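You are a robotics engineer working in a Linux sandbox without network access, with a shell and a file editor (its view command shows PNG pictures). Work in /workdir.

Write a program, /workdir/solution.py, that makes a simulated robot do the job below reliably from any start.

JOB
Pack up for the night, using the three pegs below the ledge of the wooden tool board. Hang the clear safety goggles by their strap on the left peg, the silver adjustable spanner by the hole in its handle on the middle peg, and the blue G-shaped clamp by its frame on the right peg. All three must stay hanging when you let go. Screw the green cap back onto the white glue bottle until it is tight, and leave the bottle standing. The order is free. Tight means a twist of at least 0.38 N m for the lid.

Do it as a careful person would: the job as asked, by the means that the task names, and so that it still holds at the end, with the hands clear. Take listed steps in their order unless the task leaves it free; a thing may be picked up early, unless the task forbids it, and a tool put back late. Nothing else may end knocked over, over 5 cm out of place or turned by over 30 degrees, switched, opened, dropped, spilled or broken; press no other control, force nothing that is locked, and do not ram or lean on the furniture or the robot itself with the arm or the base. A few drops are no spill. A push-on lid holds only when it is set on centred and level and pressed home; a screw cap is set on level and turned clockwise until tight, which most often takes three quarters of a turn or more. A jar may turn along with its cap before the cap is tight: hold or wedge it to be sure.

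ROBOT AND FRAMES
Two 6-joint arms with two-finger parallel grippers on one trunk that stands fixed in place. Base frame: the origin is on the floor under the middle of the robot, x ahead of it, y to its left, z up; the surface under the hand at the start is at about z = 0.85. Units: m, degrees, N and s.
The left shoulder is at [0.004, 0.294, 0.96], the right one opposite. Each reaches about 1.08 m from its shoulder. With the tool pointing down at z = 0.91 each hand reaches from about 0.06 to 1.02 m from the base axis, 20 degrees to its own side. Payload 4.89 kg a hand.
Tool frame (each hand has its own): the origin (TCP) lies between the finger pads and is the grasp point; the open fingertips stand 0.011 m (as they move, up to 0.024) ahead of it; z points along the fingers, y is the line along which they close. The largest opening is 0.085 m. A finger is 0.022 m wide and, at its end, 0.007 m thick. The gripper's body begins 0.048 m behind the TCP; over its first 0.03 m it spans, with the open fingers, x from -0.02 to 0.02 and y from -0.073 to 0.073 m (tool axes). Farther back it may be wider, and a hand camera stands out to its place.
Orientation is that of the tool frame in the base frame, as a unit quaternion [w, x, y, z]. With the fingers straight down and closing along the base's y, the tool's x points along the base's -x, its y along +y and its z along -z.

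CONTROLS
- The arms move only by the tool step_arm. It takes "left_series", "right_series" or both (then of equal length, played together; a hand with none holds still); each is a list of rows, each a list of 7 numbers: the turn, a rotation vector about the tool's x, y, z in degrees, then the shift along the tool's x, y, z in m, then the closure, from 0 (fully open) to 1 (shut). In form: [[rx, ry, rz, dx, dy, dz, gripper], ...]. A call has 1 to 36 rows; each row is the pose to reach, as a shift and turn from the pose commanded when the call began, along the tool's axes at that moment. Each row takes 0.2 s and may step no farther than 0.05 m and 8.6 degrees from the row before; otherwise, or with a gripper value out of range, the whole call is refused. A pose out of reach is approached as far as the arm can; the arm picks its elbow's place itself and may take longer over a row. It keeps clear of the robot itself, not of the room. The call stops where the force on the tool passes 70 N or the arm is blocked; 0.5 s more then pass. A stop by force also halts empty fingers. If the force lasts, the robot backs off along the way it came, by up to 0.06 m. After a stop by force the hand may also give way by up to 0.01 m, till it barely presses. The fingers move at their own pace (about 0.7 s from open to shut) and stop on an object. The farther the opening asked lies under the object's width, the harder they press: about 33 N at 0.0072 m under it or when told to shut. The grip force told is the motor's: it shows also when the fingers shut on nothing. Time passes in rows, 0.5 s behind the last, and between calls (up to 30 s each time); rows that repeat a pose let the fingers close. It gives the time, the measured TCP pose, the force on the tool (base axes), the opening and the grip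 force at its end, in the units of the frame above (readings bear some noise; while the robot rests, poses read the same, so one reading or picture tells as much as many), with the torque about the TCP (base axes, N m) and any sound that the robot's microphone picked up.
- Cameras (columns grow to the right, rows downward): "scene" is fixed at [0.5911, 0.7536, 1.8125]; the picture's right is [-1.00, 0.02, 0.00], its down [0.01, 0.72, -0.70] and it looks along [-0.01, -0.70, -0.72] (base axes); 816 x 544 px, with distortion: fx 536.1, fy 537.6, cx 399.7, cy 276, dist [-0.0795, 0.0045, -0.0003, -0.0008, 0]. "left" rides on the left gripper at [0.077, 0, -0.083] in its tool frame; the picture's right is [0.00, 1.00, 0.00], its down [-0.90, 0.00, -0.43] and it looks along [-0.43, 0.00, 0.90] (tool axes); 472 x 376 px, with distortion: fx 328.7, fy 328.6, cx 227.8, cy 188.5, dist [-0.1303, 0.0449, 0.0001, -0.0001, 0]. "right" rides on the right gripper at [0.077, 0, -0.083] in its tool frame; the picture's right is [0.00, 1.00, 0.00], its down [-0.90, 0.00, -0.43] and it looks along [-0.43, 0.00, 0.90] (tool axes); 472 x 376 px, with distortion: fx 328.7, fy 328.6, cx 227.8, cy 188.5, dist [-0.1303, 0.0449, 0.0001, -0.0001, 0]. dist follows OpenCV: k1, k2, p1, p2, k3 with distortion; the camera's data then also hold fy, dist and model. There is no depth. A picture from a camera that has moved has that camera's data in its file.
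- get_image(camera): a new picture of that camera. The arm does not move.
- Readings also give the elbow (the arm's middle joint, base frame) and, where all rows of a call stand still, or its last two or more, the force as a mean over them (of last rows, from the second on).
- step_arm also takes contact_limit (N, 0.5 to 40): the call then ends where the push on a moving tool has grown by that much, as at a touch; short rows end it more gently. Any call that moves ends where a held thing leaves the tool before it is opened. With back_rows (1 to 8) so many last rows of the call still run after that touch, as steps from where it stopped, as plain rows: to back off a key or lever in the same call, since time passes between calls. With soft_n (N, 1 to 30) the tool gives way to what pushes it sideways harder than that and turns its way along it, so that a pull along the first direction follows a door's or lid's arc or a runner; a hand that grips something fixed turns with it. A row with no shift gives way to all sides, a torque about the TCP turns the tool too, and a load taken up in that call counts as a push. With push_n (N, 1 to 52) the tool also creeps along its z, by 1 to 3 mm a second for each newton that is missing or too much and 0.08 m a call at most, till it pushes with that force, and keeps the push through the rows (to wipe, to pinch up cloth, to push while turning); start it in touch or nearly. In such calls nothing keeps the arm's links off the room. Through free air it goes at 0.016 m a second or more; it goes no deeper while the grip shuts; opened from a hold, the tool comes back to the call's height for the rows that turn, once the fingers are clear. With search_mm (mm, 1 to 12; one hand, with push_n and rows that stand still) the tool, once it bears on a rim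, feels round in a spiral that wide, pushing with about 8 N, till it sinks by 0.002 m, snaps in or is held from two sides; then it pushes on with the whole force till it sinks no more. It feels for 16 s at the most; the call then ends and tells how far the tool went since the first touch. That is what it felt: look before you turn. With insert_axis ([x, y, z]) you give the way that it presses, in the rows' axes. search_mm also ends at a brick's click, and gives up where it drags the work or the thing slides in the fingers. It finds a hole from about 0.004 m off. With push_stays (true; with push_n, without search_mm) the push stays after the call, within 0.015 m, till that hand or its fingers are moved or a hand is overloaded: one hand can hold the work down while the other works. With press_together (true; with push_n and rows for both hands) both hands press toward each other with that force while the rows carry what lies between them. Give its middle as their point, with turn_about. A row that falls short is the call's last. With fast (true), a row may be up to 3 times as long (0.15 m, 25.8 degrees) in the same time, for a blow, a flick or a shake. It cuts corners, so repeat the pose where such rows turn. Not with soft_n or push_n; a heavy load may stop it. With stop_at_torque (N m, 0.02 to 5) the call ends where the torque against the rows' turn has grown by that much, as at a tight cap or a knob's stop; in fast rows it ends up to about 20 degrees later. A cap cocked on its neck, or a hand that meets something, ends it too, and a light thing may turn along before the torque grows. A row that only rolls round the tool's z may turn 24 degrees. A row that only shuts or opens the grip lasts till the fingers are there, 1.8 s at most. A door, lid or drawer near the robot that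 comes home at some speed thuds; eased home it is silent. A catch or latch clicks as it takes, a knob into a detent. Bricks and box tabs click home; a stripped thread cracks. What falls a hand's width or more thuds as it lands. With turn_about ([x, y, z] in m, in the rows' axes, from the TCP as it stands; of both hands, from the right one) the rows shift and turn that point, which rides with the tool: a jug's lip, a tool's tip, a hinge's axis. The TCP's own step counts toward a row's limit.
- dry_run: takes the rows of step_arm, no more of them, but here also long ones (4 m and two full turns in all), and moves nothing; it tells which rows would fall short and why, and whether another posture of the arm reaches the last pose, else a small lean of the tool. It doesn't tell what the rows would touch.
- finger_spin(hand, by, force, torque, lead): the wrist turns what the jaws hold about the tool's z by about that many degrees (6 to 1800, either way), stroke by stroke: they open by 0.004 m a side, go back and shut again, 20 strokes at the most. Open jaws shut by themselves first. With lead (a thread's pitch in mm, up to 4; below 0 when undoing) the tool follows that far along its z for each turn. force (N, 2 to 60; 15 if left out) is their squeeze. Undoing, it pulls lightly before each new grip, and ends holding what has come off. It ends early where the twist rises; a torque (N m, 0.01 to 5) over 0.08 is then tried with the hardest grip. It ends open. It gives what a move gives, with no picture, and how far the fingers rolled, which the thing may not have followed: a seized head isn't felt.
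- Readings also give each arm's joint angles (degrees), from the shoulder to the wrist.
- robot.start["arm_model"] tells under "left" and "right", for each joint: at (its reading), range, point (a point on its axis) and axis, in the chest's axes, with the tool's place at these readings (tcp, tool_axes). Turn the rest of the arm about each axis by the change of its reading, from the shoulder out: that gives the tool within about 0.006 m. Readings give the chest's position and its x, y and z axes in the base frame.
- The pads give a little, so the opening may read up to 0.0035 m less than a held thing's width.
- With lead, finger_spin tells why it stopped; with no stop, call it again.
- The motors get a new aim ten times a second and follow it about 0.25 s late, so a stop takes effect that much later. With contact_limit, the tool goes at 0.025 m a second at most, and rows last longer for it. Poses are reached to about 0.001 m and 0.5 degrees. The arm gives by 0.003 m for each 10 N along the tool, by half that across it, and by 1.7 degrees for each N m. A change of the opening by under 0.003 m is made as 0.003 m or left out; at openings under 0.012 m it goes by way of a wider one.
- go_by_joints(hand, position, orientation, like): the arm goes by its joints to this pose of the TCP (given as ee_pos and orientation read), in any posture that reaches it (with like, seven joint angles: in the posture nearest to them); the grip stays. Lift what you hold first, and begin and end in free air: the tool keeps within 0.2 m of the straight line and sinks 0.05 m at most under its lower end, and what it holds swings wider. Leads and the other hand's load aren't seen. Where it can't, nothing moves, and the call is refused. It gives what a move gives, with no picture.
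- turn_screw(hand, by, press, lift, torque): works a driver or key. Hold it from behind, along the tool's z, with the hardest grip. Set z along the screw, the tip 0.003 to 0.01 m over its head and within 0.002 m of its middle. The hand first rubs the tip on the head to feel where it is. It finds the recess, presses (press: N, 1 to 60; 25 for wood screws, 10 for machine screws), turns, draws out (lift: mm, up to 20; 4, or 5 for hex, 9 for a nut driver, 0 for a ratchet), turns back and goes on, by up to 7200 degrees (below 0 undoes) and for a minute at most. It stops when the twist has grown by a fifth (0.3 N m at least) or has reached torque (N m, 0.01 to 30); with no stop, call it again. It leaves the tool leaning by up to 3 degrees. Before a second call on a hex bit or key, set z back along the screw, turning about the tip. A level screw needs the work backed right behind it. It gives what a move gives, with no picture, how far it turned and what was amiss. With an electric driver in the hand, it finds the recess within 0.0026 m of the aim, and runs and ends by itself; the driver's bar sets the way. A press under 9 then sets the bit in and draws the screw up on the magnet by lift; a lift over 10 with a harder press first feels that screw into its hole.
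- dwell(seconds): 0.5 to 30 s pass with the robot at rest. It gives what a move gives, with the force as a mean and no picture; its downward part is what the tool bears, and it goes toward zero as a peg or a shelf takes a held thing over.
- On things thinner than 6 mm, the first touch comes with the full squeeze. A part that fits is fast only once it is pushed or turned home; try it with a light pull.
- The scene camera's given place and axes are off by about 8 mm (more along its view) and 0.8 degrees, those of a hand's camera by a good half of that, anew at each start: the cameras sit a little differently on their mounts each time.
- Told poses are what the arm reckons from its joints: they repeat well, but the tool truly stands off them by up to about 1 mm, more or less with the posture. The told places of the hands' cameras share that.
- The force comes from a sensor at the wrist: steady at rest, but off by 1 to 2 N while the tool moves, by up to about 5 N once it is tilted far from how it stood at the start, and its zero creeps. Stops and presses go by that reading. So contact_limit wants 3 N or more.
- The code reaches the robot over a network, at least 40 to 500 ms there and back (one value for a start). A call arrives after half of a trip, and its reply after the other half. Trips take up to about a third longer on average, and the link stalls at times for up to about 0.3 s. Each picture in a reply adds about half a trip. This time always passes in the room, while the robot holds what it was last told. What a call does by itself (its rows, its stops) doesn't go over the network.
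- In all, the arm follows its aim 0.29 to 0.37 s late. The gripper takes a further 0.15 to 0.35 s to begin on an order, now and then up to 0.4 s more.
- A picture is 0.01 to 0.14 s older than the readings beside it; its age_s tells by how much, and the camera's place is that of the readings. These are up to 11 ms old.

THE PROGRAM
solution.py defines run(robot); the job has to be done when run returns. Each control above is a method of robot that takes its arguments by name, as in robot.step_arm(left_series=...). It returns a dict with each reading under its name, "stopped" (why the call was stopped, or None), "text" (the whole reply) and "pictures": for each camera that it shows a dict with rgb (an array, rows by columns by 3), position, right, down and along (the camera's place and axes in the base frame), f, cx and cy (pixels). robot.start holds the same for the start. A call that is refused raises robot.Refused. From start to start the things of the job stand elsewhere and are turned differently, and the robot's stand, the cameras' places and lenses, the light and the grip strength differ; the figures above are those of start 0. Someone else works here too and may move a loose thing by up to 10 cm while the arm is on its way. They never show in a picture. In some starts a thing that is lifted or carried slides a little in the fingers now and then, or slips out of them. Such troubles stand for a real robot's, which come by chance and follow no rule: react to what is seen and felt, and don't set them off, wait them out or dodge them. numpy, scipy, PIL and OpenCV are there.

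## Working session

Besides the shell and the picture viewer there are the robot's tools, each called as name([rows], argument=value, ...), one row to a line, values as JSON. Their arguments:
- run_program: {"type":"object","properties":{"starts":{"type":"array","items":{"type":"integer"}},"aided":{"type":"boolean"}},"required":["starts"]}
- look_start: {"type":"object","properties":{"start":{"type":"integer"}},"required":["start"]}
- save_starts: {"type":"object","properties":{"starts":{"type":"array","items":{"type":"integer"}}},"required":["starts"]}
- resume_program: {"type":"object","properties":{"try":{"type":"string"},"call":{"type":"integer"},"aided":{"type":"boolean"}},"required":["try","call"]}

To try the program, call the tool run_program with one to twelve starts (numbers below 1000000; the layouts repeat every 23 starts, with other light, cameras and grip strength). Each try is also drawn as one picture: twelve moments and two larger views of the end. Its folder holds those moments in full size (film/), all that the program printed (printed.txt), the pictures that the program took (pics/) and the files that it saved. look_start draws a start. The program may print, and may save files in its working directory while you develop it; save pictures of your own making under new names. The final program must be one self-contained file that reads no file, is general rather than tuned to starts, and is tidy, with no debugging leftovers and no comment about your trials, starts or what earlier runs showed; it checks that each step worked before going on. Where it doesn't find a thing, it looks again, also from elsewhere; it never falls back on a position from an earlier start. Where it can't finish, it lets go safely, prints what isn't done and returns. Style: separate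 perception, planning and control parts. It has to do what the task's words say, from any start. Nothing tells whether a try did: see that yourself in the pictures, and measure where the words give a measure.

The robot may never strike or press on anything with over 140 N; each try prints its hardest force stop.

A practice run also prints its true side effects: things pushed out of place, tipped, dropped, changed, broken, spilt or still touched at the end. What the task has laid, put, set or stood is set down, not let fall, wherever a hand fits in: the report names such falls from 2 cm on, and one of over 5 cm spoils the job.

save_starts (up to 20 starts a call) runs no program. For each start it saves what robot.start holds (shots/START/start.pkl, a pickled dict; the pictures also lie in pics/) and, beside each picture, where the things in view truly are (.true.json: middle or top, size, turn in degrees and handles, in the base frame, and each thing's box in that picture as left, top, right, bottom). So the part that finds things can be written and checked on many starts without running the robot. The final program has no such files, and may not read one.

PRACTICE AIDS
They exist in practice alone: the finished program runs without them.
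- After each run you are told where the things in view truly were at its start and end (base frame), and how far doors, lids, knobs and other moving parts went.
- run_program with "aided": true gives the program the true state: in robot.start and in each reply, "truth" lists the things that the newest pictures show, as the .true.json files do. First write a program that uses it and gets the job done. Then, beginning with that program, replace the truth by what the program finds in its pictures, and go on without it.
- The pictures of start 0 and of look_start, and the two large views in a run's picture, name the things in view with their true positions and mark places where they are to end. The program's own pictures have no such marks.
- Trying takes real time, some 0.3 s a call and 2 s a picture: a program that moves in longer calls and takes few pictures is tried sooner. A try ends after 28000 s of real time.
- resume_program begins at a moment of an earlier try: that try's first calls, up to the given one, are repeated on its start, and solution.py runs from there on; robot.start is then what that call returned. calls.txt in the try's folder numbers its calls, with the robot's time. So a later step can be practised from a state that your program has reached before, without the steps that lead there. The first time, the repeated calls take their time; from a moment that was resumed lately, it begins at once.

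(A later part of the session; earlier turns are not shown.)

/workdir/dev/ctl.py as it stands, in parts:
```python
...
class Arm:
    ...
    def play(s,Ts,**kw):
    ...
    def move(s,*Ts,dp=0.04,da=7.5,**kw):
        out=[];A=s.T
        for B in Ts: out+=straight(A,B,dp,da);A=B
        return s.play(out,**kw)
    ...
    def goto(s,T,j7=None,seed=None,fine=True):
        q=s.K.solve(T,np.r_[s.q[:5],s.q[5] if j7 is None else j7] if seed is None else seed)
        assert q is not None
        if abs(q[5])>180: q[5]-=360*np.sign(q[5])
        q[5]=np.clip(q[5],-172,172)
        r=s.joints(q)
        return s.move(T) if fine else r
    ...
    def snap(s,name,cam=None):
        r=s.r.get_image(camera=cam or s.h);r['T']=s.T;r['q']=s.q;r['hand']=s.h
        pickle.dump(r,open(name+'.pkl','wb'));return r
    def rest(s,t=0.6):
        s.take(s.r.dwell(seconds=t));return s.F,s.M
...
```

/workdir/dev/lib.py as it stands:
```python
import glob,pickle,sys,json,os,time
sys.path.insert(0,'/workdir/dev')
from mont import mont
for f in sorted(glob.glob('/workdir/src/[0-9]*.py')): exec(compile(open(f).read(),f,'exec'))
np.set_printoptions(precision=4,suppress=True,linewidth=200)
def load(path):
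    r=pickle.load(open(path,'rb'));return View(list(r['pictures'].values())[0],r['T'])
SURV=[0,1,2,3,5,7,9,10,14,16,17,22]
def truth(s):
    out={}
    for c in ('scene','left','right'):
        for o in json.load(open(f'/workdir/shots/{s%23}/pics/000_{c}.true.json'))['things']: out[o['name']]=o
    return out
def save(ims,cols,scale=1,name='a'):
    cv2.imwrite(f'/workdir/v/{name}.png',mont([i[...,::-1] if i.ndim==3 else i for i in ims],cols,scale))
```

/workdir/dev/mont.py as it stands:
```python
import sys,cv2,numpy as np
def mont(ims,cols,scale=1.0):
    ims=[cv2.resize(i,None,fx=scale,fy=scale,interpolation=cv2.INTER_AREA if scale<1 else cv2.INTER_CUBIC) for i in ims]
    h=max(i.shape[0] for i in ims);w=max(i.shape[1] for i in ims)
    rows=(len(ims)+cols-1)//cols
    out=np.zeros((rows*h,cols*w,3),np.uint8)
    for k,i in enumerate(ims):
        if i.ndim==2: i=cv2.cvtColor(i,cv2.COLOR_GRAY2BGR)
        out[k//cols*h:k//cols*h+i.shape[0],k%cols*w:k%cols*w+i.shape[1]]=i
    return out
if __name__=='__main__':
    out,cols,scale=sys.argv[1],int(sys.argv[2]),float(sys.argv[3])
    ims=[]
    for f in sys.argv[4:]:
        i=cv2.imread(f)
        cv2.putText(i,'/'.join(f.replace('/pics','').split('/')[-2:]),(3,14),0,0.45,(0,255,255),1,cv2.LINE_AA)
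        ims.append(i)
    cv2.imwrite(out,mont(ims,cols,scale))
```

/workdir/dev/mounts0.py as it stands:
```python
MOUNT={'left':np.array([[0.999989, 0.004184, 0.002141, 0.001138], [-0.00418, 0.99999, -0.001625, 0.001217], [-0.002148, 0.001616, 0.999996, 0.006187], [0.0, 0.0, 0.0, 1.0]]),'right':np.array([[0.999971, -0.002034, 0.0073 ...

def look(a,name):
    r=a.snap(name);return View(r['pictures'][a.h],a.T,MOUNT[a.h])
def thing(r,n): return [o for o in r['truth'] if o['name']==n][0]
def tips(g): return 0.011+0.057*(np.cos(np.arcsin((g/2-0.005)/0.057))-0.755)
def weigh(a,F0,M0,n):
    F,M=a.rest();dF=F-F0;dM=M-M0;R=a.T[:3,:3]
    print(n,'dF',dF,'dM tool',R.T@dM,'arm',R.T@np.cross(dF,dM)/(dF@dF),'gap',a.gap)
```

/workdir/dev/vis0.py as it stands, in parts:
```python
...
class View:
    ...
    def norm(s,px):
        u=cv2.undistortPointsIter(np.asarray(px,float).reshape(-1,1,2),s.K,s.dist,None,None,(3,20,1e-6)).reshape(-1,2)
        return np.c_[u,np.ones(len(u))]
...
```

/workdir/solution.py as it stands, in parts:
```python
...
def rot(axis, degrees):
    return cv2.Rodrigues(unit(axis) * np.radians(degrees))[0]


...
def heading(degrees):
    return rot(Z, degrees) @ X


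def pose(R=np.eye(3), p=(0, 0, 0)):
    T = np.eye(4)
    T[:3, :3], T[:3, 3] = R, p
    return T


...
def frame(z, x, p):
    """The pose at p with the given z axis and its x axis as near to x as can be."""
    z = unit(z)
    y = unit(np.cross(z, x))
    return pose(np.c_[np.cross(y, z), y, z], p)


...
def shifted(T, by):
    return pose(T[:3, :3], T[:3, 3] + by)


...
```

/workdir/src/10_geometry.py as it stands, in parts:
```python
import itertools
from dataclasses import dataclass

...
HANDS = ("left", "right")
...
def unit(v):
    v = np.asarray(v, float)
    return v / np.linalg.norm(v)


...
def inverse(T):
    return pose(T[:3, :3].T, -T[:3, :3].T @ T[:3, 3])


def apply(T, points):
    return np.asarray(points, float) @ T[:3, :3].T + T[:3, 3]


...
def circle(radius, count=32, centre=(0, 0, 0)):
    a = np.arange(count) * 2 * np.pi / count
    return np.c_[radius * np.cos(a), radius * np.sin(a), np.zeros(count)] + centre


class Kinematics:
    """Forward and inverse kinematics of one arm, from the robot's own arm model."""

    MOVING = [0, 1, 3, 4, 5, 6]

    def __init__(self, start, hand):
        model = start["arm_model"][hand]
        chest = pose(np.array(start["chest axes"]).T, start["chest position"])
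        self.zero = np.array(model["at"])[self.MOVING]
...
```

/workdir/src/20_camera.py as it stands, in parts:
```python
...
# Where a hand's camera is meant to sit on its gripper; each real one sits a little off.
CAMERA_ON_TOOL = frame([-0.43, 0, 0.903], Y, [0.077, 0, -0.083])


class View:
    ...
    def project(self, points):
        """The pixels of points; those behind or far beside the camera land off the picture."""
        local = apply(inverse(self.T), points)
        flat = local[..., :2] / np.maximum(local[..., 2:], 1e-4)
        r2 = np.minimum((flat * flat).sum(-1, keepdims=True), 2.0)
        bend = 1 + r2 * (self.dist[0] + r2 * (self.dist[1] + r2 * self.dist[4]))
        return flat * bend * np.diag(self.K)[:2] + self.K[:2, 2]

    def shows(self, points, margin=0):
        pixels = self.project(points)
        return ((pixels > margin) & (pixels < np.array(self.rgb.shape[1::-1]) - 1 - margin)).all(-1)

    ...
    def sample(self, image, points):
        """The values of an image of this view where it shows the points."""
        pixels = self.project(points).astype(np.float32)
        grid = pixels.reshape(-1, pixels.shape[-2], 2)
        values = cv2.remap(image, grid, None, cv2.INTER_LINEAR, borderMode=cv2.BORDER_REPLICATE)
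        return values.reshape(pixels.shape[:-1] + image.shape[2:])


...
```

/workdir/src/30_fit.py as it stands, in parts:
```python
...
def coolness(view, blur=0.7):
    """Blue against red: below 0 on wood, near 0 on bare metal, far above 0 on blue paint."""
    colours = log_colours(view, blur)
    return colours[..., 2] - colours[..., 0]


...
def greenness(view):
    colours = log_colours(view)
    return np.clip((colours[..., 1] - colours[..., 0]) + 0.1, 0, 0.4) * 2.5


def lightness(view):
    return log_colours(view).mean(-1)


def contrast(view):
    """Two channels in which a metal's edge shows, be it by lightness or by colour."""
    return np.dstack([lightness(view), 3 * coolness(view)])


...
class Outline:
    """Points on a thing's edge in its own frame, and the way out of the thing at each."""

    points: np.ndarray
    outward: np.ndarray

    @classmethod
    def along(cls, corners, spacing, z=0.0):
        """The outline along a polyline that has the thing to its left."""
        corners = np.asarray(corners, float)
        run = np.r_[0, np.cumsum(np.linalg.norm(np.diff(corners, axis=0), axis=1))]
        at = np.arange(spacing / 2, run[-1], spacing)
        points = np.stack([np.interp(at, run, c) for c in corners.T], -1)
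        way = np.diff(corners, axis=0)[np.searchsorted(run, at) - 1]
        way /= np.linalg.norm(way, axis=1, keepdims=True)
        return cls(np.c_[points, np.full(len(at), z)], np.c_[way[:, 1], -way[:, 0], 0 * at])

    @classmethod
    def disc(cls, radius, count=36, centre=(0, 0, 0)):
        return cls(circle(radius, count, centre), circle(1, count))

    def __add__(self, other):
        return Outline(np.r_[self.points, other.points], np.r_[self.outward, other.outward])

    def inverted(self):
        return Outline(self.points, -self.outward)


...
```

View /workdir/v/a.png

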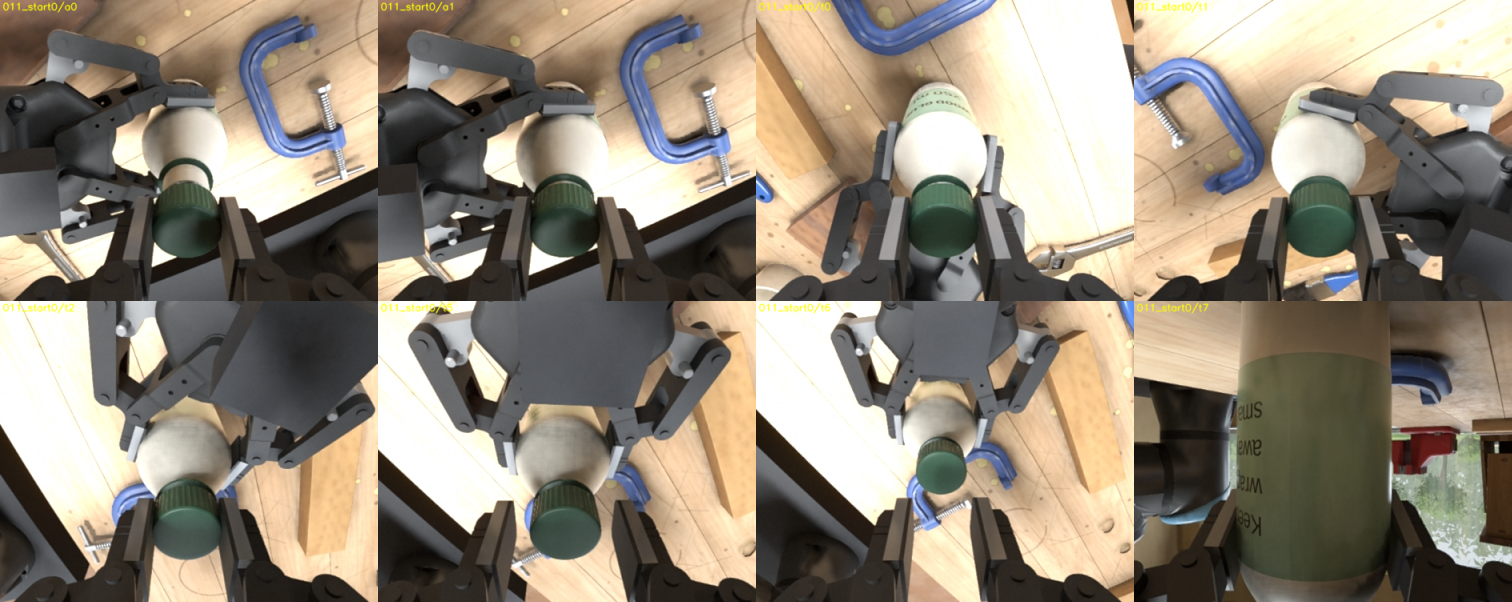

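```bash
cd /workdir; cat > dev/e7.py <<'E'
def run(robot):
    R=Arm(robot,'right');L=Arm(robot,'left');R.grip=1.0
    T=frame(-Z,heading(330),[0.439,-0.282,1.018+tips(0.03)+0.008])
    R.goto(T)
    for off in (0.001,0.002,0.003,0.005):
        A=shifted(T,off*Y);R.move(A);F0=R.rest()[0].copy()
        R.move(shifted(A,-0.026*Z),dp=0.001,contact_limit=5);print(off,R.T[:3,3],R.F-F0)
        if R.T[2,3]>1.038:
            r=R.play([R.T]*2,push_n=8,search_mm=5);print([l for l in r['text'].split('\n') if not l.startswith(('left','right','chest'))],R.T[:3,3])
        R.move(shifted(R.T,0.018*Z),dp=0.005)
    R.move(T);M0=R.rest()[1].copy();R.move(shifted(T,-0.026*Z),dp=0.001,contact_limit=5)
    r=R.play([R.T@pose(rot(Z,10*k)) for k in range(1,17)],push_n=8,stop_at_torque=0.2);print(R.q[5],R.T[2,3])
    r=R.play([R.T@pose(rot(Z,5*k)) for k in range(1,30)],push_n=8,stop_at_torque=0.2);print(R.q[5],R.T[2,3])
    for i in range(14):
        R.play([R.T@pose(rot(Z,3))]);r=R.snap('x');print(R.q[5],(R.M-M0),R.F,thing(r,'lid')['yaw'],thing(r,'glue bottle')['yaw'])
        if abs(R.M[2]-M0[2])>0.8: break
E
cat src/*.py dev/ctl.py dev/mounts0.py dev/e7.py > solution.py
```

```text
(no output)
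```

resume_program(try="010_start0", call=47, aided=true)

```text
start 0: the program ran to its end; ended at 218 s after 53 calls; force stops 0; side effects: glue bottle is still touched; glue bottle/cap is still touched; picture: runs/012_start0/film.png
truly, at the start (base frame, m): g clamp middle [0.372, -0.392, 0.863], turned -3.0 degrees; right peg top [1.01, -0.2, 1.229], turned -90.0 degrees; adjustable spanner middle [0.34, -0.013, 0.858], turned -9.0 degrees; middle peg top [1.01, 0.05, 1.229], turned -90.0 degrees; safety goggles middle [0.344, 0.216, 0.887], turned -92.0 degrees; left peg top [1.01, 0.3, 1.229], turned -90.0 degrees; glue bottle middle [0.439, -0.282, 0.934], turned -25.0 degrees; lid middle [0.33, -0.15, 0.858], turned -90.0 degrees
truly, at the end (base frame, m): g clamp middle [0.372, -0.392, 0.863], turned -3.0 degrees; right peg top [1.01, -0.2, 1.229], turned -90.0 degrees; adjustable spanner middle [0.34, -0.013, 0.858], turned -9.0 degrees; middle peg top [1.01, 0.05, 1.229], turned -90.0 degrees; safety goggles middle [0.344, 0.216, 0.887], turned -92.0 degrees; left peg top [1.01, 0.3, 1.229], turned -90.0 degrees; glue bottle middle [0.438, -0.282, 0.934], turned -26.0 degrees; lid middle [0.438, -0.282, 1.014], turned 148.0 degrees; oak rail middle [0.57, -0.4, 0.865], turned -97.0 degrees; walnut board middle [0.6, -0.14, 0.861], turned -82.0 degrees; glue brush middle [0.67, -0.38, 0.857], turned -90.0 degrees; glue pot middle [0.75, -0.34, 0.873], turned -90.0 degrees; oil dish middle [0.77, -0.17, 0.873], turned -90.0 degrees; battery pack middle [0.75, -0.54, 0.885], turned -85.0 degrees; felt polishing block middle [0.75, -0.02, 0.871], turned -57.0 degrees; oil brush middle [0.85, -0.28, 0.857], turned -90.0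 degrees
o sides; the commanded pose is now the measured one
['time_s: 136.8', 'the right tool went since the first touch: [-0.0007, -0.0018, -0.0095]', 'stopped in row 2 (right hand): it sank and bears again, or is held from two sides; the commanded pose is now the measured one'] [ 0.4386 -0.2819  1.0347]
STOP stopped in row 10 (right hand): the force on the tool changed by as much as was asked; the commanded pose now lies on the row's line, as far along as the tool got
0.003 [ 0.4391 -0.279   1.044 ] [0.3 0.5 0.9]
STOP stopped in row 2 (right hand): it sank and bears again, or is held from two sides; the commanded pose is now the measured one
['time_s: 150.6', 'the right tool went since the first touch: [-0.0012, -0.0025, -0.0093]', 'stopped in row 2 (right hand): it sank and bears again, or is held from two sides; the commanded pose is now the measured one'] [ 0.4382 -0.2815  1.0347]
STOP stopped in row 9 (right hand): the force on the tool changed by as much as was asked; the commanded pose now lies on the row's line, as far along as the tool got
0.005 [ 0.4392 -0.2768  1.0443] [0.4 0.  0.5]
STOP stopped in row 2 (right hand): it sank and bears again, or is held from two sides; the commanded pose is now the measured one
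['time_s: 173.2', 'the right tool went since the first touch: [-0.0014, -0.005, -0.0093]', 'stopped in row 2 (right hand): it sank and bears again, or is held from two sides; the commanded pose is now the measured one'] [ 0.438  -0.2817  1.0348]
STOP stopped in row 19 (right hand): the force on the tool changed by as much as was asked; the commanded pose now lies on the row's line, as far along as the tool got
10.4 1.0328
STOP stopped in row 21 (right hand): the torque grew by the amount asked; the commanded pose is now the measured one
102.5 1.0318
104.2 [-0.03  0.08  0.34] [-0.2  0.3 -0.3] 167.0 -26.0
107.3 [0.02 0.03 0.42] [-0.5 -0.2 -0.4] 164.0 -26.0
110.6 [-0.01 -0.02  0.52] [-0.9  0.  -0.4] 160.0 -26.0
113.5 [-0.03  0.06  0.6 ] [-0.8  0.  -1. ] 157.0 -26.0
116.5 [ 0.   -0.03  0.67] [-1.3 -0.2 -0.5] 155.0 -26.0
119.5 [ 0.   -0.05  0.64] [-2.5 -0.1 -0.7] 154.0 -26.0
122.6 [-0.04  0.1   0.59] [-1.1  0.7 -0.3] 154.0 -26.0
125.8 [0.03 0.03 0.53] [-1.6 -0.1 -0.7] 154.0 -26.0
128.5 [-0.04 -0.05  0.66] [-1.3  0.5 -0.5] 154.0 -26.0
131.7 [-0.05  0.02  0.7 ] [-0.2  0.5 -0.5] 152.0 -26.0
134.6 [-0.02 -0.01  0.7 ] [-0.4  1.2 -0.5] 149.0 -26.0
137.6 [-0.05  0.06  0.74] [-0.1  0.7 -0.2] 148.0 -26.0
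140.5 [-0.04  0.08  0.83] [-0.8  0.6  0. ] 148.0 -26.0
```

```bash
cd /workdir
cat >> dev/lib.py <<'E'
CAL=pickle.load(open('/workdir/dev/calib006.pkl','rb'))
def sviews(s,kind='b',hands=HANDS):
    out=[]
    for h in hands:
        for f in sorted(glob.glob(f'/workdir/runs/006_start{s}/{h}_{kind}?.pkl')):
            v=load(f);v.mount=CAL[(s,h)][0];out.append(v)
    return out
E
cat > dev/t.py <<'E'
exec(open('/workdir/dev/lib.py').read())
xs,ys=np.meshgrid(np.arange(0.66,0.16,-0.002),np.arange(0.5,-0.62,-0.002),indexing='ij')
ims=[]
for s in (1,2,5,9,14,22):
    vs=sviews(s);P=np.dstack([xs,ys,0*xs+0.858])
    W=np.array([v.shows(P,2)&(v.project(P)[...,1]<250) for v in vs]).astype(float)
    def av(f):
        return sum((v.sample(f(v),P).T*w.T).T for v,w in zip(vs,W)).T/np.maximum(W.sum(0),1e-3).T
    ims+=[av(lambda v:v.rgb.astype(np.float32)).T.astype(np.uint8),np.clip((av(coolness).T+0.6)*300,0,255).astype(np.uint8),np.clip(av(blueness).T*255,0,255).astype(np.uint8)]
save(ims,3,0.9)
E
python dev/t.py
```

```text
(no output)
```

View /workdir/v/a.png

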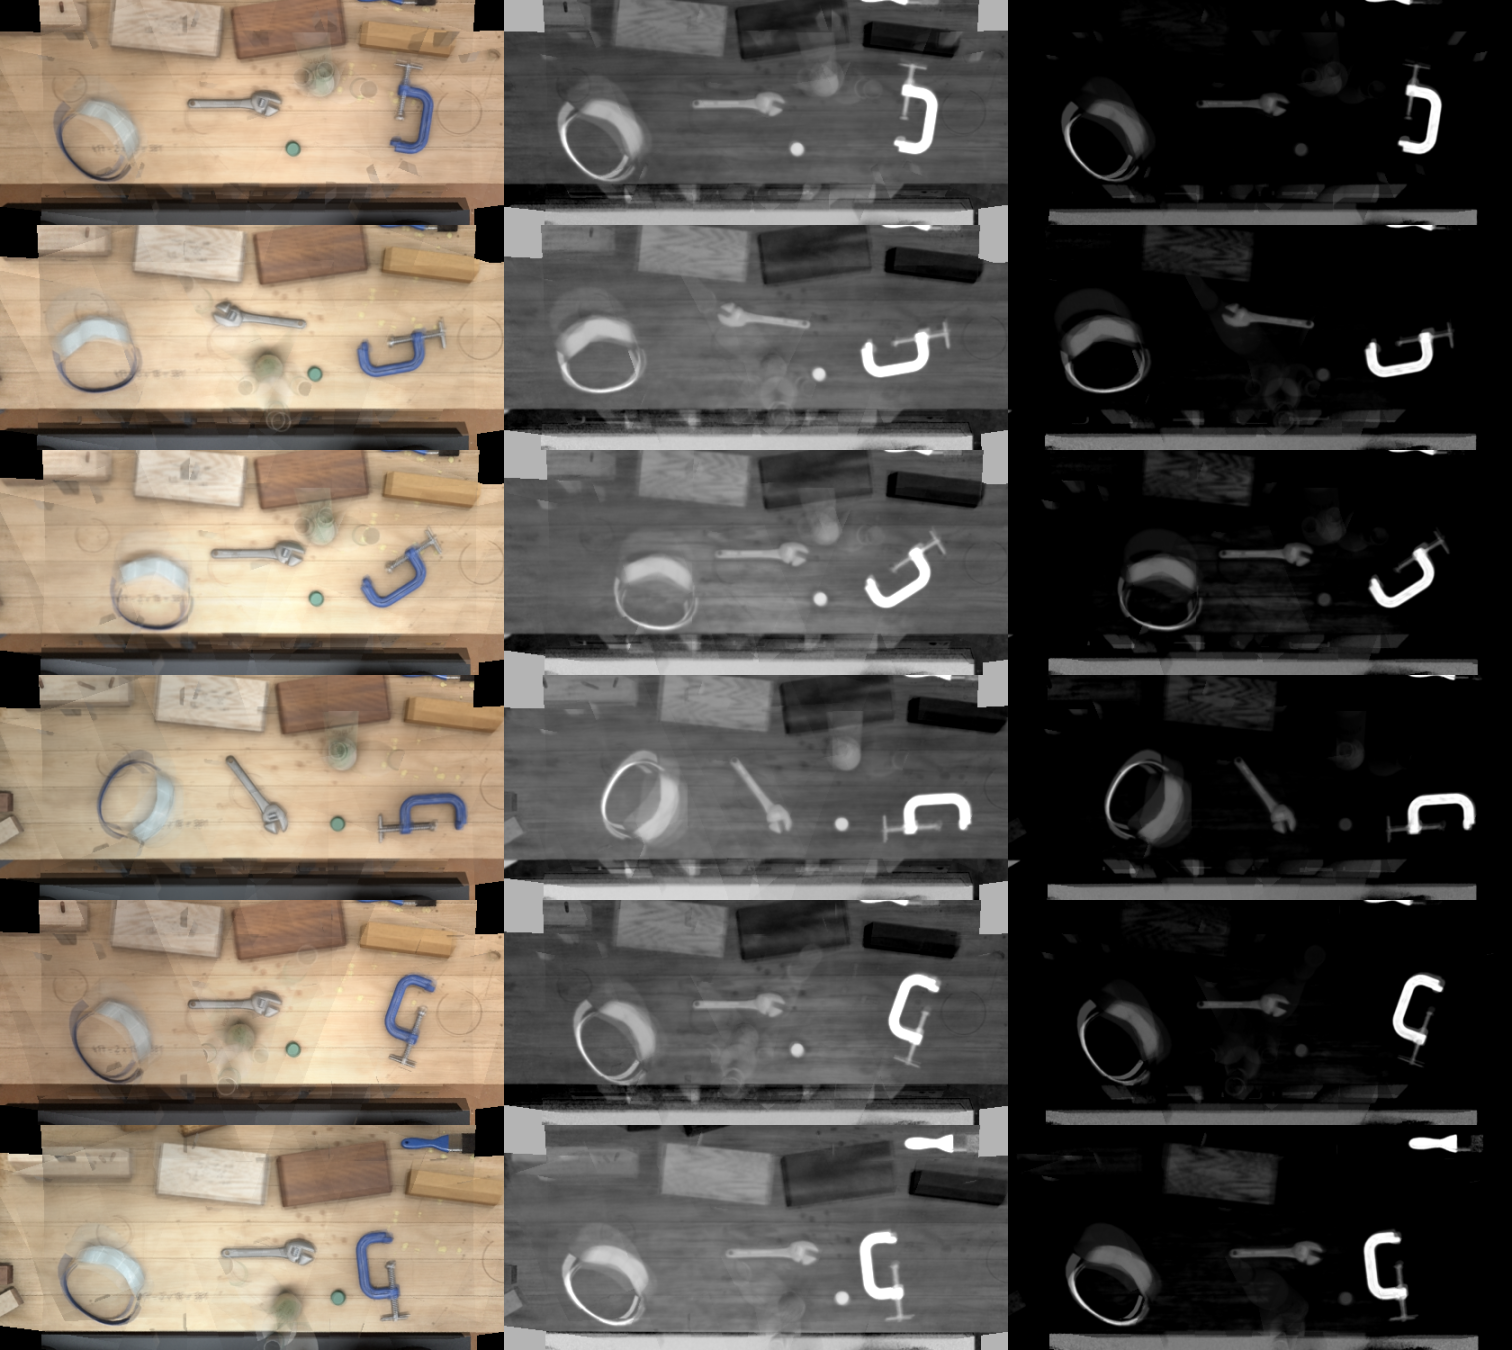

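```bash
cd /workdir; python - <<'E'
import re
g=open('src/10_geometry.py').read()
i=g.index('class Kinematics')
open('src/50_kinematics.py','w').write('\n\n'+g[i:])
g=g[:i].rstrip()+'''


def arc(centre, radii, start, end, count=12):
    """Points on a circle or an ellipse in the plane, from one angle to another."""
    a = np.radians(np.linspace(start, end, count))
    return np.c_[np.cos(a), np.sin(a)] * radii + centre
'''
g=g.replace('from dataclasses import dataclass','from dataclasses import dataclass, field, replace')
open('src/10_geometry.py','w').write(g)
E
cat > src/35_shapes.py <<'E'


# ======================================================================================
# Perception: what the things look like
#
# A thing that is to hang has its origin where the peg's axis will pass. Its x axis points
# up when it hangs, and its z axis up when it lies. Cap and bottle have theirs underneath.
# ======================================================================================

@dataclass
class Patch:
    """A flat piece of a thing, at height z, that stands out from a rim round it in a cue."""

    cue: object
    corners: np.ndarray
    z: float = 0.0
    rim: float = 0.009


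@dataclass
class Shape:
    name: str
    height: float               # of its origin over the bench when it rests there
    patches: list               # to find it by
    outline: Outline            # to measure it by, in this cue:
    cue: object
    balls: np.ndarray           # the room it takes: rows of x, y, z, radius
    round: bool = False
    two_faced: bool = False     # it looks different when it lies on its other face

    def mirrored(self):
        flip = np.array([1, -1, 1, 1])
        outline = replace(self.outline, points=self.outline.points * flip[:3],
                          outward=self.outline.outward * flip[:3])
        return replace(self, outline=outline, balls=self.balls * flip,
                       patches=[replace(p, corners=p.corners * flip[:2]) for p in self.patches])


def beads(points, radius, spacing=0.7):
    """Balls along a polyline; the radius may differ from point to point."""
    rows = np.c_[np.asarray(points, float), np.broadcast_to(radius, len(points))]
    run = np.r_[0, np.cumsum(np.linalg.norm(np.diff(rows[:, :3], axis=0), axis=1))]
    at = np.linspace(0, run[-1], int(run[-1] / (spacing * rows[:, 3].mean())) + 2)
    return np.stack([np.interp(at, run, column) for column in rows.T], -1)


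def level(points, z=0.0):
    return np.c_[points, np.broadcast_to(z, len(points))]


HOLE = Outline.disc(0.00575)
HANDLE = np.r_[[(-0.128, -0.012), (-0.093, -0.009)], arc((0, 0), 0.0116, -90, 90),
               [(-0.093, 0.009), (-0.128, 0.012)]]


def spanner_shape():
    head = [(-0.138, 0.015), (-0.155, 0.022), (-0.168, 0.029), (-0.183, 0.026), (-0.194, 0.014),
            (-0.169, 0.005), (-0.170, -0.007), (-0.198, 0.002), (-0.197, -0.005),
            (-0.183, -0.020), (-0.163, -0.027), (-0.136, -0.022), (-0.130, -0.012)]
    body = np.r_[HANDLE, head]
    outline = Outline.along(body, 0.003) + HOLE.inverted()
    balls = np.r_[beads([(0, 0, 0), (-0.13, 0, 0)], 0.012),
                  beads(level(arc((-0.165, 0), 0.019, 0, 360)), 0.012)]
    return Shape("spanner", 0.005, [Patch(coolness, body)], outline, coolness, balls,
                 two_faced=True)


def clamp_shape():
    def side(radius):
        return np.r_[[(radius - 0.0105, -0.031)], arc((-0.0105, 0.0005), radius, 0, 90),
                     arc((-0.0805, 0.0005), radius, 90, 180), [(-0.0805 - radius, -0.031)]]

    outline = Outline.along(side(0.038), 0.004) + Outline.along(side(0.016)[::-1], 0.004)
    balls = np.r_[beads(level(side(0.027)), 0.013),
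                  beads([(-0.045, -0.0325, 0), (-0.165, -0.0325, 0)], 0.008),
                  beads([(-0.165, -0.06, 0), (-0.165, 0.003, 0)], 0.006)]
    patch = Patch(blueness, np.r_[side(0.038), side(0.016)[::-1]])
    return Shape("clamp", 0.01, [patch], outline, blueness, balls, two_faced=True)


def strap_point(angle):
    """The middle of the goggles' strap and its way out of the loop, 0 degrees at the back."""
    c, s = np.cos(np.radians(angle)), np.sin(np.radians(angle))
    point = np.array([0.066 * c - 0.058, 0.081 * s, 0.024 * (1 - c)])
    return point, unit([0.081 * c, 0.066 * s, 0])


def goggles_shape():
    middle, outward = map(np.array, zip(*[strap_point(a) for a in range(-96, 97, 4)]))
    strap = np.r_[middle + 0.003 * outward, (middle - 0.003 * outward)[::-1]][:, :2]
    lens = np.r_[arc((-0.075, 0), (0.07, 0.08), 100, 260), arc((-0.075, 0), (0.03, 0.07), 260, 100)]
    balls = np.r_[beads(middle, 0.011),
                  *[beads(level(arc((-0.075, 0), (0.055, 0.064), 100, 260), z), 0.022)
                    for z in (0.01, 0.045)]]
    return Shape("goggles", 0.01, [Patch(blueness, strap, 0.008), Patch(coolness, lens, 0.025)],
                 Outline(middle, outward, ridge=True), strap_cue, balls)


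def disc_corners(radius):
    return circle(radius)[:, :2]


SPANNER, CLAMP, GOGGLES = spanner_shape(), clamp_shape(), goggles_shape()
CAP_RADIUS, CAP_HEIGHT, NECK_HEIGHT = 0.015, 0.016, 0.168
CAP = Shape("cap", 0.0, [Patch(greenness, disc_corners(0.016), 0.008)],
            Outline.disc(0.016, centre=(0, 0, 0.008)), greenness,
            np.array([[0, 0, 0.008, 0.017]]), round=True)
BOTTLE = Shape("bottle", 0.0,
               [Patch(darkness, disc_corners(0.0105), NECK_HEIGHT, 0.004),
                Patch(greenness, disc_corners(0.03), 0.07, 0.02)],
               Outline.disc(0.01075, centre=(0, 0, NECK_HEIGHT)), darkness,
               np.r_[beads([(0, 0, 0.01), (0, 0, 0.112)], 0.031, 0.4),
                     beads([(0, 0, 0.13), (0, 0, 0.158)], (0.022, 0.016), 0.4)], round=True)


# ======================================================================================
# Perception: finding things
# ======================================================================================

CELL = 0.003


@dataclass
class Sighting:
    shape: Shape
    T: np.ndarray
    score: float = 0.0


def top_view(views, cue, grid, z):
    """A cue on a level plane: its mean over the views that show each cell."""
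    points = np.dstack([grid, np.full(grid.shape[:2], z)])
    total, count = np.zeros((2, *grid.shape[:2]), np.float32)
    for view in views:
        seen = view.shows(points, 2) & (view.project(points)[..., 1] < FINGER_ROW)
        total += seen * view.sample(cue(view), points)
        count += seen
    mean = total / np.maximum(count, 1)
    return np.where(count > 0, mean, np.median(mean[count > 0]) if count.any() else 0)


def patch_scores(image, patch, angle):
    """For each cell: how well the image correlates with the patch, put there at that angle."""
    corners = patch.corners @ rot(Z, angle)[:2, :2].T / CELL
    rim = round(patch.rim / CELL)
    half = int(np.abs(corners).max()) + rim + 2
    fine = np.zeros((4 * (2 * half + 1),) * 2, np.uint8)
    cv2.fillPoly(fine, [np.int32(np.round((corners + half + 0.5) * 4 - 0.5))], 255)
    inside = cv2.resize(fine, (2 * half + 1,) * 2, interpolation=cv2.INTER_AREA) / np.float32(255)
    support = cv2.dilate(inside, cv2.getStructuringElement(cv2.MORPH_ELLIPSE, (2 * rim + 1,) * 2))
    support /= support.sum()
    template = inside - (inside * support).sum()
    template /= np.sqrt((template ** 2 * support).sum())
    mean, square, match = (cv2.filter2D(i, -1, k) for i, k in
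                           ((image, support), (image ** 2, support), (image, template * support)))
    return match / np.sqrt(np.maximum(square - mean ** 2, 0) + 0.05 ** 2)


def search(views, shape, bench_z, low, high):
    """The likeliest pose of a thing on the bench, between the corners low and high."""
    grid = np.dstack(np.meshgrid(*(np.arange(a - 0.15, b + 0.15, CELL) for a, b in zip(low, high))))
    allowed = ((grid >= low) & (grid <= high)).all(-1)
    z = bench_z + shape.height
    images = [top_view(views, p.cue, grid, z + p.z).astype(np.float32) for p in shape.patches]
    best = Sighting(shape, np.eye(4))
    for face in [shape, shape.mirrored()] if shape.two_faced else [shape]:
        for angle in [0] if shape.round else range(0, 360, 5):
            scores = allowed * np.mean([patch_scores(image, patch, angle)
                                        for image, patch in zip(images, face.patches)], 0)
            if scores.max() > best.score:
                spot = grid[np.unravel_index(scores.argmax(), scores.shape)]
                best = Sighting(face, pose(rot(Z, angle), [*spot, z]), scores.max())
    return best
E
python - <<'E'
f=open('/workdir/src/30_fit.py').read()
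f=f.replace('''def contrast(view):''','''def darkness(view):
    return -lightness(view)


def strap_cue(view):
    return np.clip(coolness(view), 0, 0.4) * 2.5


def contrast(view):''')
f=f.replace('''    outward: np.ndarray

''','''    outward: np.ndarray
    ridge: bool = False         # the points run along the middle of a band instead

''')
f=f.replace("return np.clip((colours[..., 1] - colours[..., 0]) + 0.1, 0, 0.4) * 2.5","return np.clip(colours[..., 1] - np.maximum(colours[..., 0], colours[..., 2] - 0.1) + 0.1,\n                   0, 0.4) * 2.5")
open('/workdir/src/30_fit.py','w').write(f)
f=open('/workdir/src/20_camera.py').read()
f=f.replace('''[0.077, 0, -0.083])
''','''[0.077, 0, -0.083])
FINGER_ROW = 245                # the hand's own fingers fill the picture below this row
''')
open('/workdir/src/20_camera.py','w').write(f)
E
cat >> dev/lib.py <<'E'
def true_pose(t,name):
    if name=='cap':
        o=t.get('lid');return None if o is None or o['centre'][2]>0.87 else pose(p=[*o['centre'][:2],0.85])
    o=t[{'spanner':'adjustable spanner','clamp':'g clamp','goggles':'safety goggles','bottle':'glue bottle'}[name]]
    O=pose(rot(Z,o['yaw']),[*o['centre'][:2],0.85])
    return O@{'spanner':pose(rot(Z,180),[-0.093,0,0.005]),'clamp':pose(p=[0.0685,0.0105,0.01]),'goggles':pose(rot(Z,90),[0,0.07,0.01]),'bottle':np.eye(4)}[name]
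def err(T,G):
    if G is None: return '-'
    D=inverse(G)@T;return '%5.1f %5.1f %5.1f %6.1f'%(*(D[:3,3]*1000),np.degrees(np.arctan2(D[1,0],D[0,0])))
E
cat > dev/t.py <<'E'
exec(open('/workdir/dev/lib.py').read())
for sh in (SPANNER,CLAMP,GOGGLES,CAP,BOTTLE):
  for s in SURV:
    vs=sviews(s);t=truth(s);t0=time.time()
    r=search(vs,sh,0.85,(0.17,-0.62),(0.66,0.5));dt=time.time()-t0
    r2=search([vs[i] for i in (2,5,6,9)],sh,0.85,(0.17,-0.62),(0.66,0.5))
    G=true_pose(t,sh.name)
    print(sh.name,s,'%.2f'%r.score,r.shape is sh,err(r.T,G),'|','%.2f'%r2.score,r2.shape is sh,err(r2.T,G),'%.1fs'%dt)
E
python dev/t.py
```

```text
spanner 0 0.77 True   3.5  -1.9   0.0   -1.0 | 0.72 True   0.1   0.6   0.0   -1.0 3.1s
spanner 1 0.78 True  -3.0   2.0   0.0    0.0 | 0.77 True  -3.0  -1.0   0.0    0.0 3.2s
spanner 2 0.72 True   1.6   0.5   0.0    2.0 | 0.67 True   4.6   0.9   0.0    2.0 3.0s
spanner 3 0.71 True  -0.8  -2.2   0.0   -2.0 | 0.64 True  -0.8  -2.2   0.0   -2.0 3.0s
spanner 5 0.75 True  -7.0   2.0   0.0    0.0 | 0.75 True  -4.0  -1.0   0.0    0.0 3.0s
spanner 7 0.79 True   4.9   0.3   0.0    1.0 | 0.66 True   4.9   0.3   0.0    1.0 3.3s
spanner 9 0.73 True  -6.2  -2.8   0.0   -2.0 | 0.72 True  -6.2  -2.8   0.0   -2.0 3.7s
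spanner 10 0.79 True   2.0  -1.3   0.0    1.0 | 0.67 True   8.0  -1.2   0.0    1.0 3.4s
spanner 14 0.77 True  -3.0   2.0   0.0    0.0 | 0.71 True  -3.0   2.0   0.0    0.0 3.5s
spanner 16 0.73 True   4.0  -3.4   0.0   -2.0 | 0.75 True   1.3  -2.1   0.0   -2.0 3.5s
spanner 17 0.76 True  -2.0   0.0   0.0    0.0 | 0.75 True  -2.0   0.0   0.0    0.0 3.4s
spanner 22 0.79 True  -3.0  -0.6   0.0   -1.0 | 0.78 True  -3.0  -0.6   0.0   -1.0 4.0s
clamp 0 0.88 True  -0.9  -0.9   0.0   -2.0 | 0.84 False -91.1   0.3   0.0  178.0 3.5s
clamp 1 0.91 False -90.6   1.2   0.0  179.0 | 0.90 False -90.6   1.2   0.0  179.0 3.6s
clamp 2 0.87 True   0.7   1.7   0.0    0.0 | 0.86 False -88.1  -0.9   0.0  180.0 3.6s
clamp 3 0.89 False -92.5  -0.6   0.0  180.0 | 0.88 False -92.5  -0.6   0.0  180.0 3.3s
clamp 5 0.89 False -93.0  -0.5   0.0 -178.0 | 0.88 False -93.0  -0.5   0.0 -178.0 3.2s
clamp 7 0.89 False -91.9   3.0   0.0  178.0 | 0.88 False -91.9   3.0   0.0  178.0 3.2s
clamp 9 0.88 False -88.9  -1.1   0.0 -179.0 | 0.88 False -91.9  -0.8   0.0 -179.0 3.2s
clamp 10 0.89 False -92.2  -0.7   0.0 -178.0 | 0.85 False -92.2  -0.7   0.0 -178.0 3.4s
clamp 14 0.90 True   1.1  -0.1   0.0    0.0 | 0.91 True   1.1  -0.1   0.0    0.0 3.6s
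clamp 16 0.90 True   0.4  -0.1   0.0    1.0 | 0.89 True   0.4  -0.1   0.0    1.0 3.3s
clamp 17 0.88 False -90.0  -1.6   0.0 -177.0 | 0.86 True   3.0   0.3   0.0   -2.0 3.3s
clamp 22 0.89 True  -2.0  -2.5   0.0   -2.0 | 0.89 True  -2.0  -2.5   0.0   -2.0 3.3s
goggles 0 0.58 True   1.9   3.5   0.0    2.0 | 0.47 True  -1.4  12.4   0.0    7.0 3.5s
goggles 1 0.59 True  -0.2  -7.4   0.0   -2.0 | 0.53 True  -0.2  -7.4   0.0   -2.0 3.6s
goggles 2 0.58 True   1.5 -10.1   0.0   -7.0 | 0.52 True   4.4 -10.7   0.0   -7.0 3.8s
goggles 3 0.55 True  -1.5 -10.4   0.0   -6.0 | 0.47 True   1.4  -9.9   0.0   -6.0 4.2s
goggles 5 0.61 True  -0.1  -3.5   0.0   -3.0 | 0.57 True   2.9  -3.1   0.0   -3.0 3.6s
goggles 7 0.46 True   0.6 -16.3   0.0   -5.0 | 0.50 True  -1.6  26.6   0.0   20.0 3.6s
goggles 9 0.60 True   0.6  -5.6   0.0   -4.0 | 0.53 True  -0.6   3.8   0.0    1.0 3.5s
goggles 10 0.50 True   2.9   6.6   0.0    3.0 | 0.48 True   0.3   8.0   0.0    3.0 3.9s
goggles 14 0.56 True  -1.1  -8.2   0.0   -5.0 | 0.54 True  -1.1  -8.2   0.0   -5.0 3.8s
goggles 16 0.53 True   2.6   8.7   0.0    5.0 | 0.41 True  -0.2 -10.0   0.0   -5.0 3.8s
goggles 17 0.55 True  -1.2  -8.2   0.0   -3.0 | 0.50 True  -1.2  -8.2   0.0   -3.0 3.6s
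goggles 22 0.58 True   1.8  -2.3   0.0   -2.0 | 0.50 True  -0.7  -3.9   0.0   -2.0 3.6s
cap 0 0.92 True  -1.0   1.0   0.0    0.0 | 0.91 True  -4.0   1.0   0.0    0.0 0.4s
cap 1 0.93 True  -1.0   1.0   0.0    0.0 | 0.95 True  -1.0   1.0   0.0    0.0 0.4s
cap 2 0.94 True - | 0.95 True - 0.4s
cap 3 0.93 True  -0.0  -2.0   0.0    0.0 | 0.93 True  -0.0  -2.0   0.0    0.0 0.5s
cap 5 0.94 True - | 0.96 True - 0.4s
cap 7 0.94 True  -2.0  -3.0   0.0    0.0 | 0.94 True  -2.0  -3.0   0.0    0.0 0.4s
cap 9 0.93 True - | 0.94 True - 0.4s
cap 10 0.94 True - | 0.94 True - 0.4s
cap 14 0.92 True  -1.0   1.0   0.0    0.0 | 0.92 True  -4.0   1.0   0.0    0.0 0.4s
cap 16 0.95 True  -0.0  -1.0   0.0    0.0 | 0.96 True  -0.0  -1.0   0.0    0.0 0.4s
cap 17 0.95 True - | 0.94 True - 0.4s
cap 22 0.95 True - | 0.94 True - 0.4s
bottle 0 0.72 True  -1.0  -2.7   0.0   25.0 | 0.49 True -138.5  72.2   0.0   25.0 0.9s
bottle 1 0.79 True   1.0   0.1   0.0   93.0 | 0.50 True   1.0   0.1   0.0   93.0 0.9s
bottle 2 0.59 True   1.3   1.8   0.0  -62.0 | 0.58 True -18.5 -12.1   0.0  -62.0 0.9s
bottle 3 0.73 True  -1.0   1.7   0.0 -151.0 | 0.61 True  -3.6   0.3   0.0 -151.0 0.9s
bottle 5 0.75 True   2.0  -1.0   0.0   90.0 | 0.50 True   2.0  -1.0   0.0   90.0 1.0s
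bottle 7 0.68 True   1.1  -3.4   0.0   52.0 | 0.60 True   1.1  -3.4   0.0   52.0 1.0s
bottle 9 0.73 True  -0.0  -1.0   0.0   90.0 | 0.49 True -417.0 -157.0   0.0   90.0 0.9s
bottle 10 0.74 True   2.0  -2.0   0.0   90.0 | 0.62 True   2.0  -2.0   0.0   90.0 1.0s
bottle 14 0.55 True   0.1   1.0   0.0   -3.0 | 0.52 True  -2.9   1.2   0.0   -3.0 0.9s
bottle 16 0.70 True  -0.0  -0.0   0.0   90.0 | 0.54 True  -0.0  -0.0   0.0   90.0 0.9s
bottle 17 0.63 True   0.9  -2.1   0.0  176.0 | 0.48 True 281.8 230.9   0.0  176.0 0.9s
bottle 22 0.63 True  -1.5  -3.7   0.0   68.0 | 0.50 True  21.9  -9.9   0.0   68.0 1.0s
```

```bash
cd /workdir; cat > dev/t.py <<'E'
exec(open('/workdir/dev/lib.py').read())
ims=[]
def avg(name,cue,z,xr,yr,res=0.0005):
    a,b=np.meshgrid(np.arange(*xr,res),np.arange(yr[1],yr[0],-res));P=np.dstack([a,b,0*a+z]);tot=0;n=0
    for s in SURV:
        G=true_pose(truth(s),name);W=apply(G,P)
        for v in sviews(s):
            m=v.shows(W,2)&(v.project(W)[...,1]<245)
            if m.any(): tot=tot+m*v.sample(cue(v),W);n=n+m
    im=tot/np.maximum(n,1);im=((im-im.min())/np.ptp(im)*255).astype(np.uint8);im=cv2.cvtColor(im,cv2.COLOR_GRAY2RGB)
    return im,lambda p:np.int32(np.c_[(p[:,0]-xr[0])/res,(yr[1]-p[:,1])/res])
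for cue,z in ((strap_cue,0.0),(strap_cue,0.012),(strap_cue,0.026),(coolness,0.01),(coolness,0.035),(coolness,0.06)):
    im,f=avg('goggles',cue,z,(-0.19,0.04),(-0.1,0.1))
    for p in f(GOGGLES.outline.points): cv2.circle(im,p,1,(255,0,0))
    cv2.polylines(im,[f(GOGGLES.patches[1].corners)],True,(0,255,0));ims.append(im)
for sh in (SPANNER,CLAMP):
    im,f=avg(sh.name,coolness,0,(-0.21,0.03),(-0.07,0.06))
    for p in f(sh.outline.points): cv2.circle(im,p,1,(255,0,0))
    ims.append(im)
save(ims,3,1)
E
python dev/t.py
```

```text
(no output)
```

View /workdir/v/a.png

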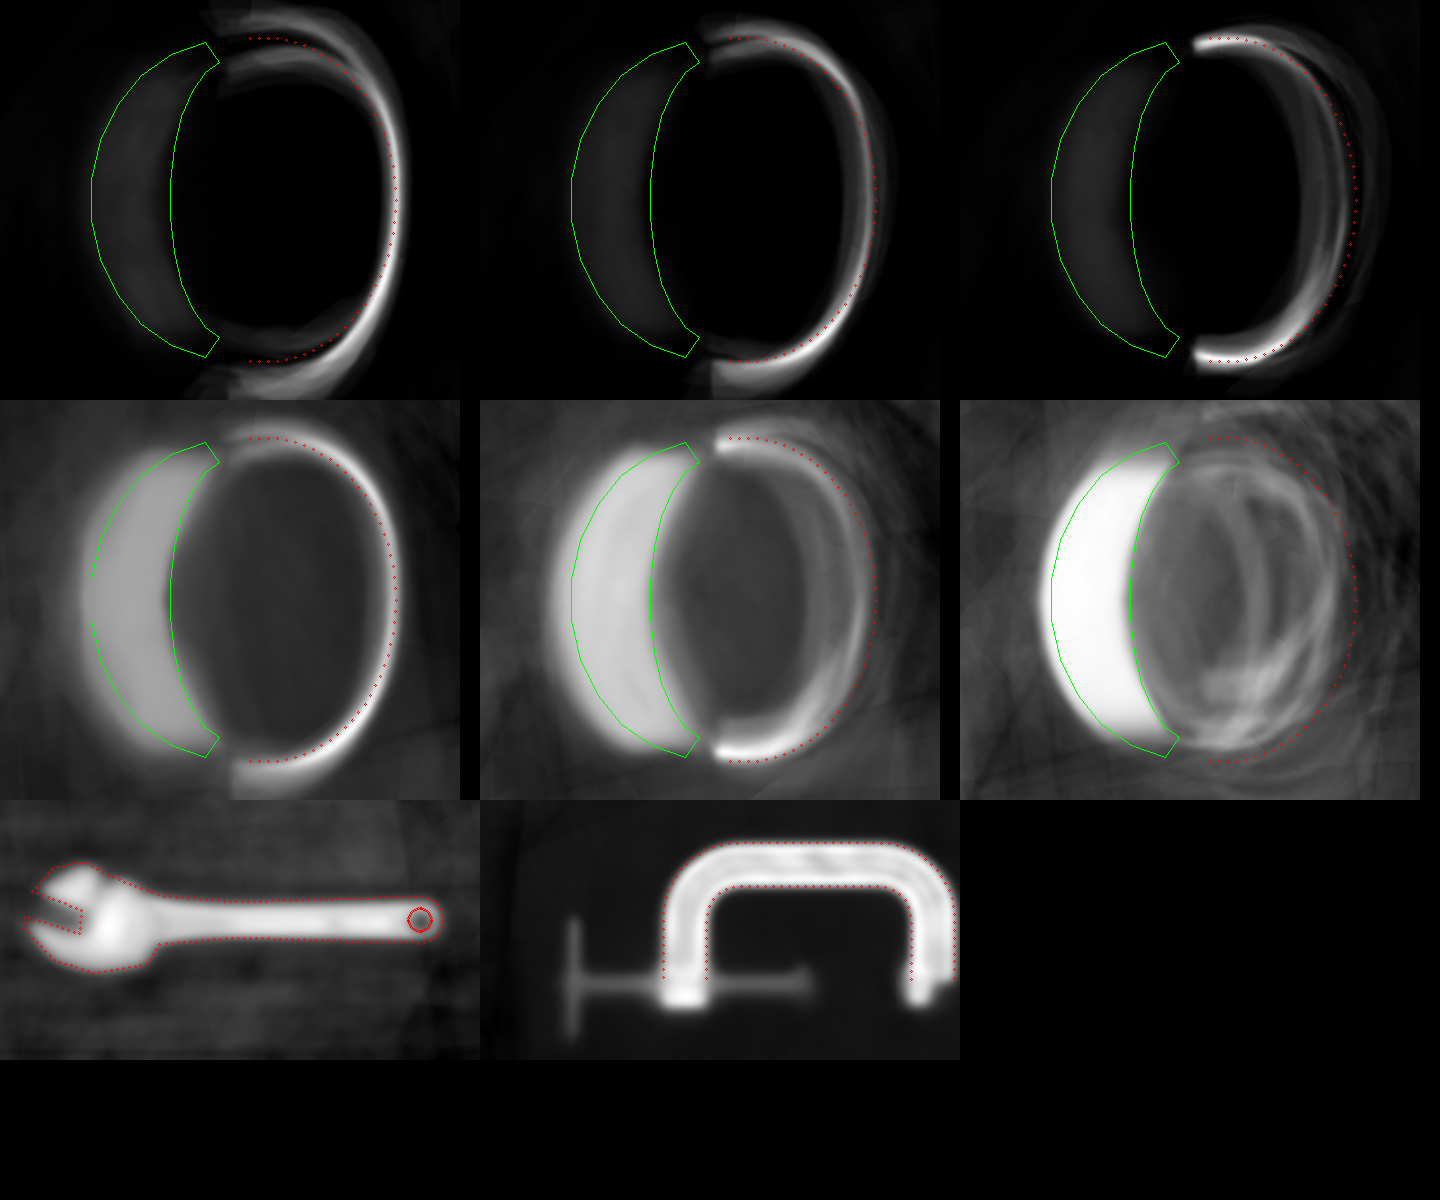

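```bash
cd /workdir; cat > dev/t.py <<'E'
exec(open('/workdir/dev/lib.py').read())
ims=[]
a,b=np.meshgrid(np.arange(-0.05,0.05,0.001),np.arange(0.05,-0.05,-0.001));P=np.dstack([a,b,0*a+0.16])
for s in (0,2,5,9,14,17):
    W=apply(true_pose(truth(s),'bottle'),P);r1=[];r2=[]
    for v in sviews(s):
        m=v.shows(W,2)&(v.project(W)[...,1]<245)
        r1.append(v.sample(v.rgb,W)*m[...,None].astype(np.uint8));r2.append(np.uint8(v.sample(greenness(v),W)*m*255))
    ims+=r1+r2
save(ims,12,1.1)
E
python dev/t.py
```

```text
(no output)
```

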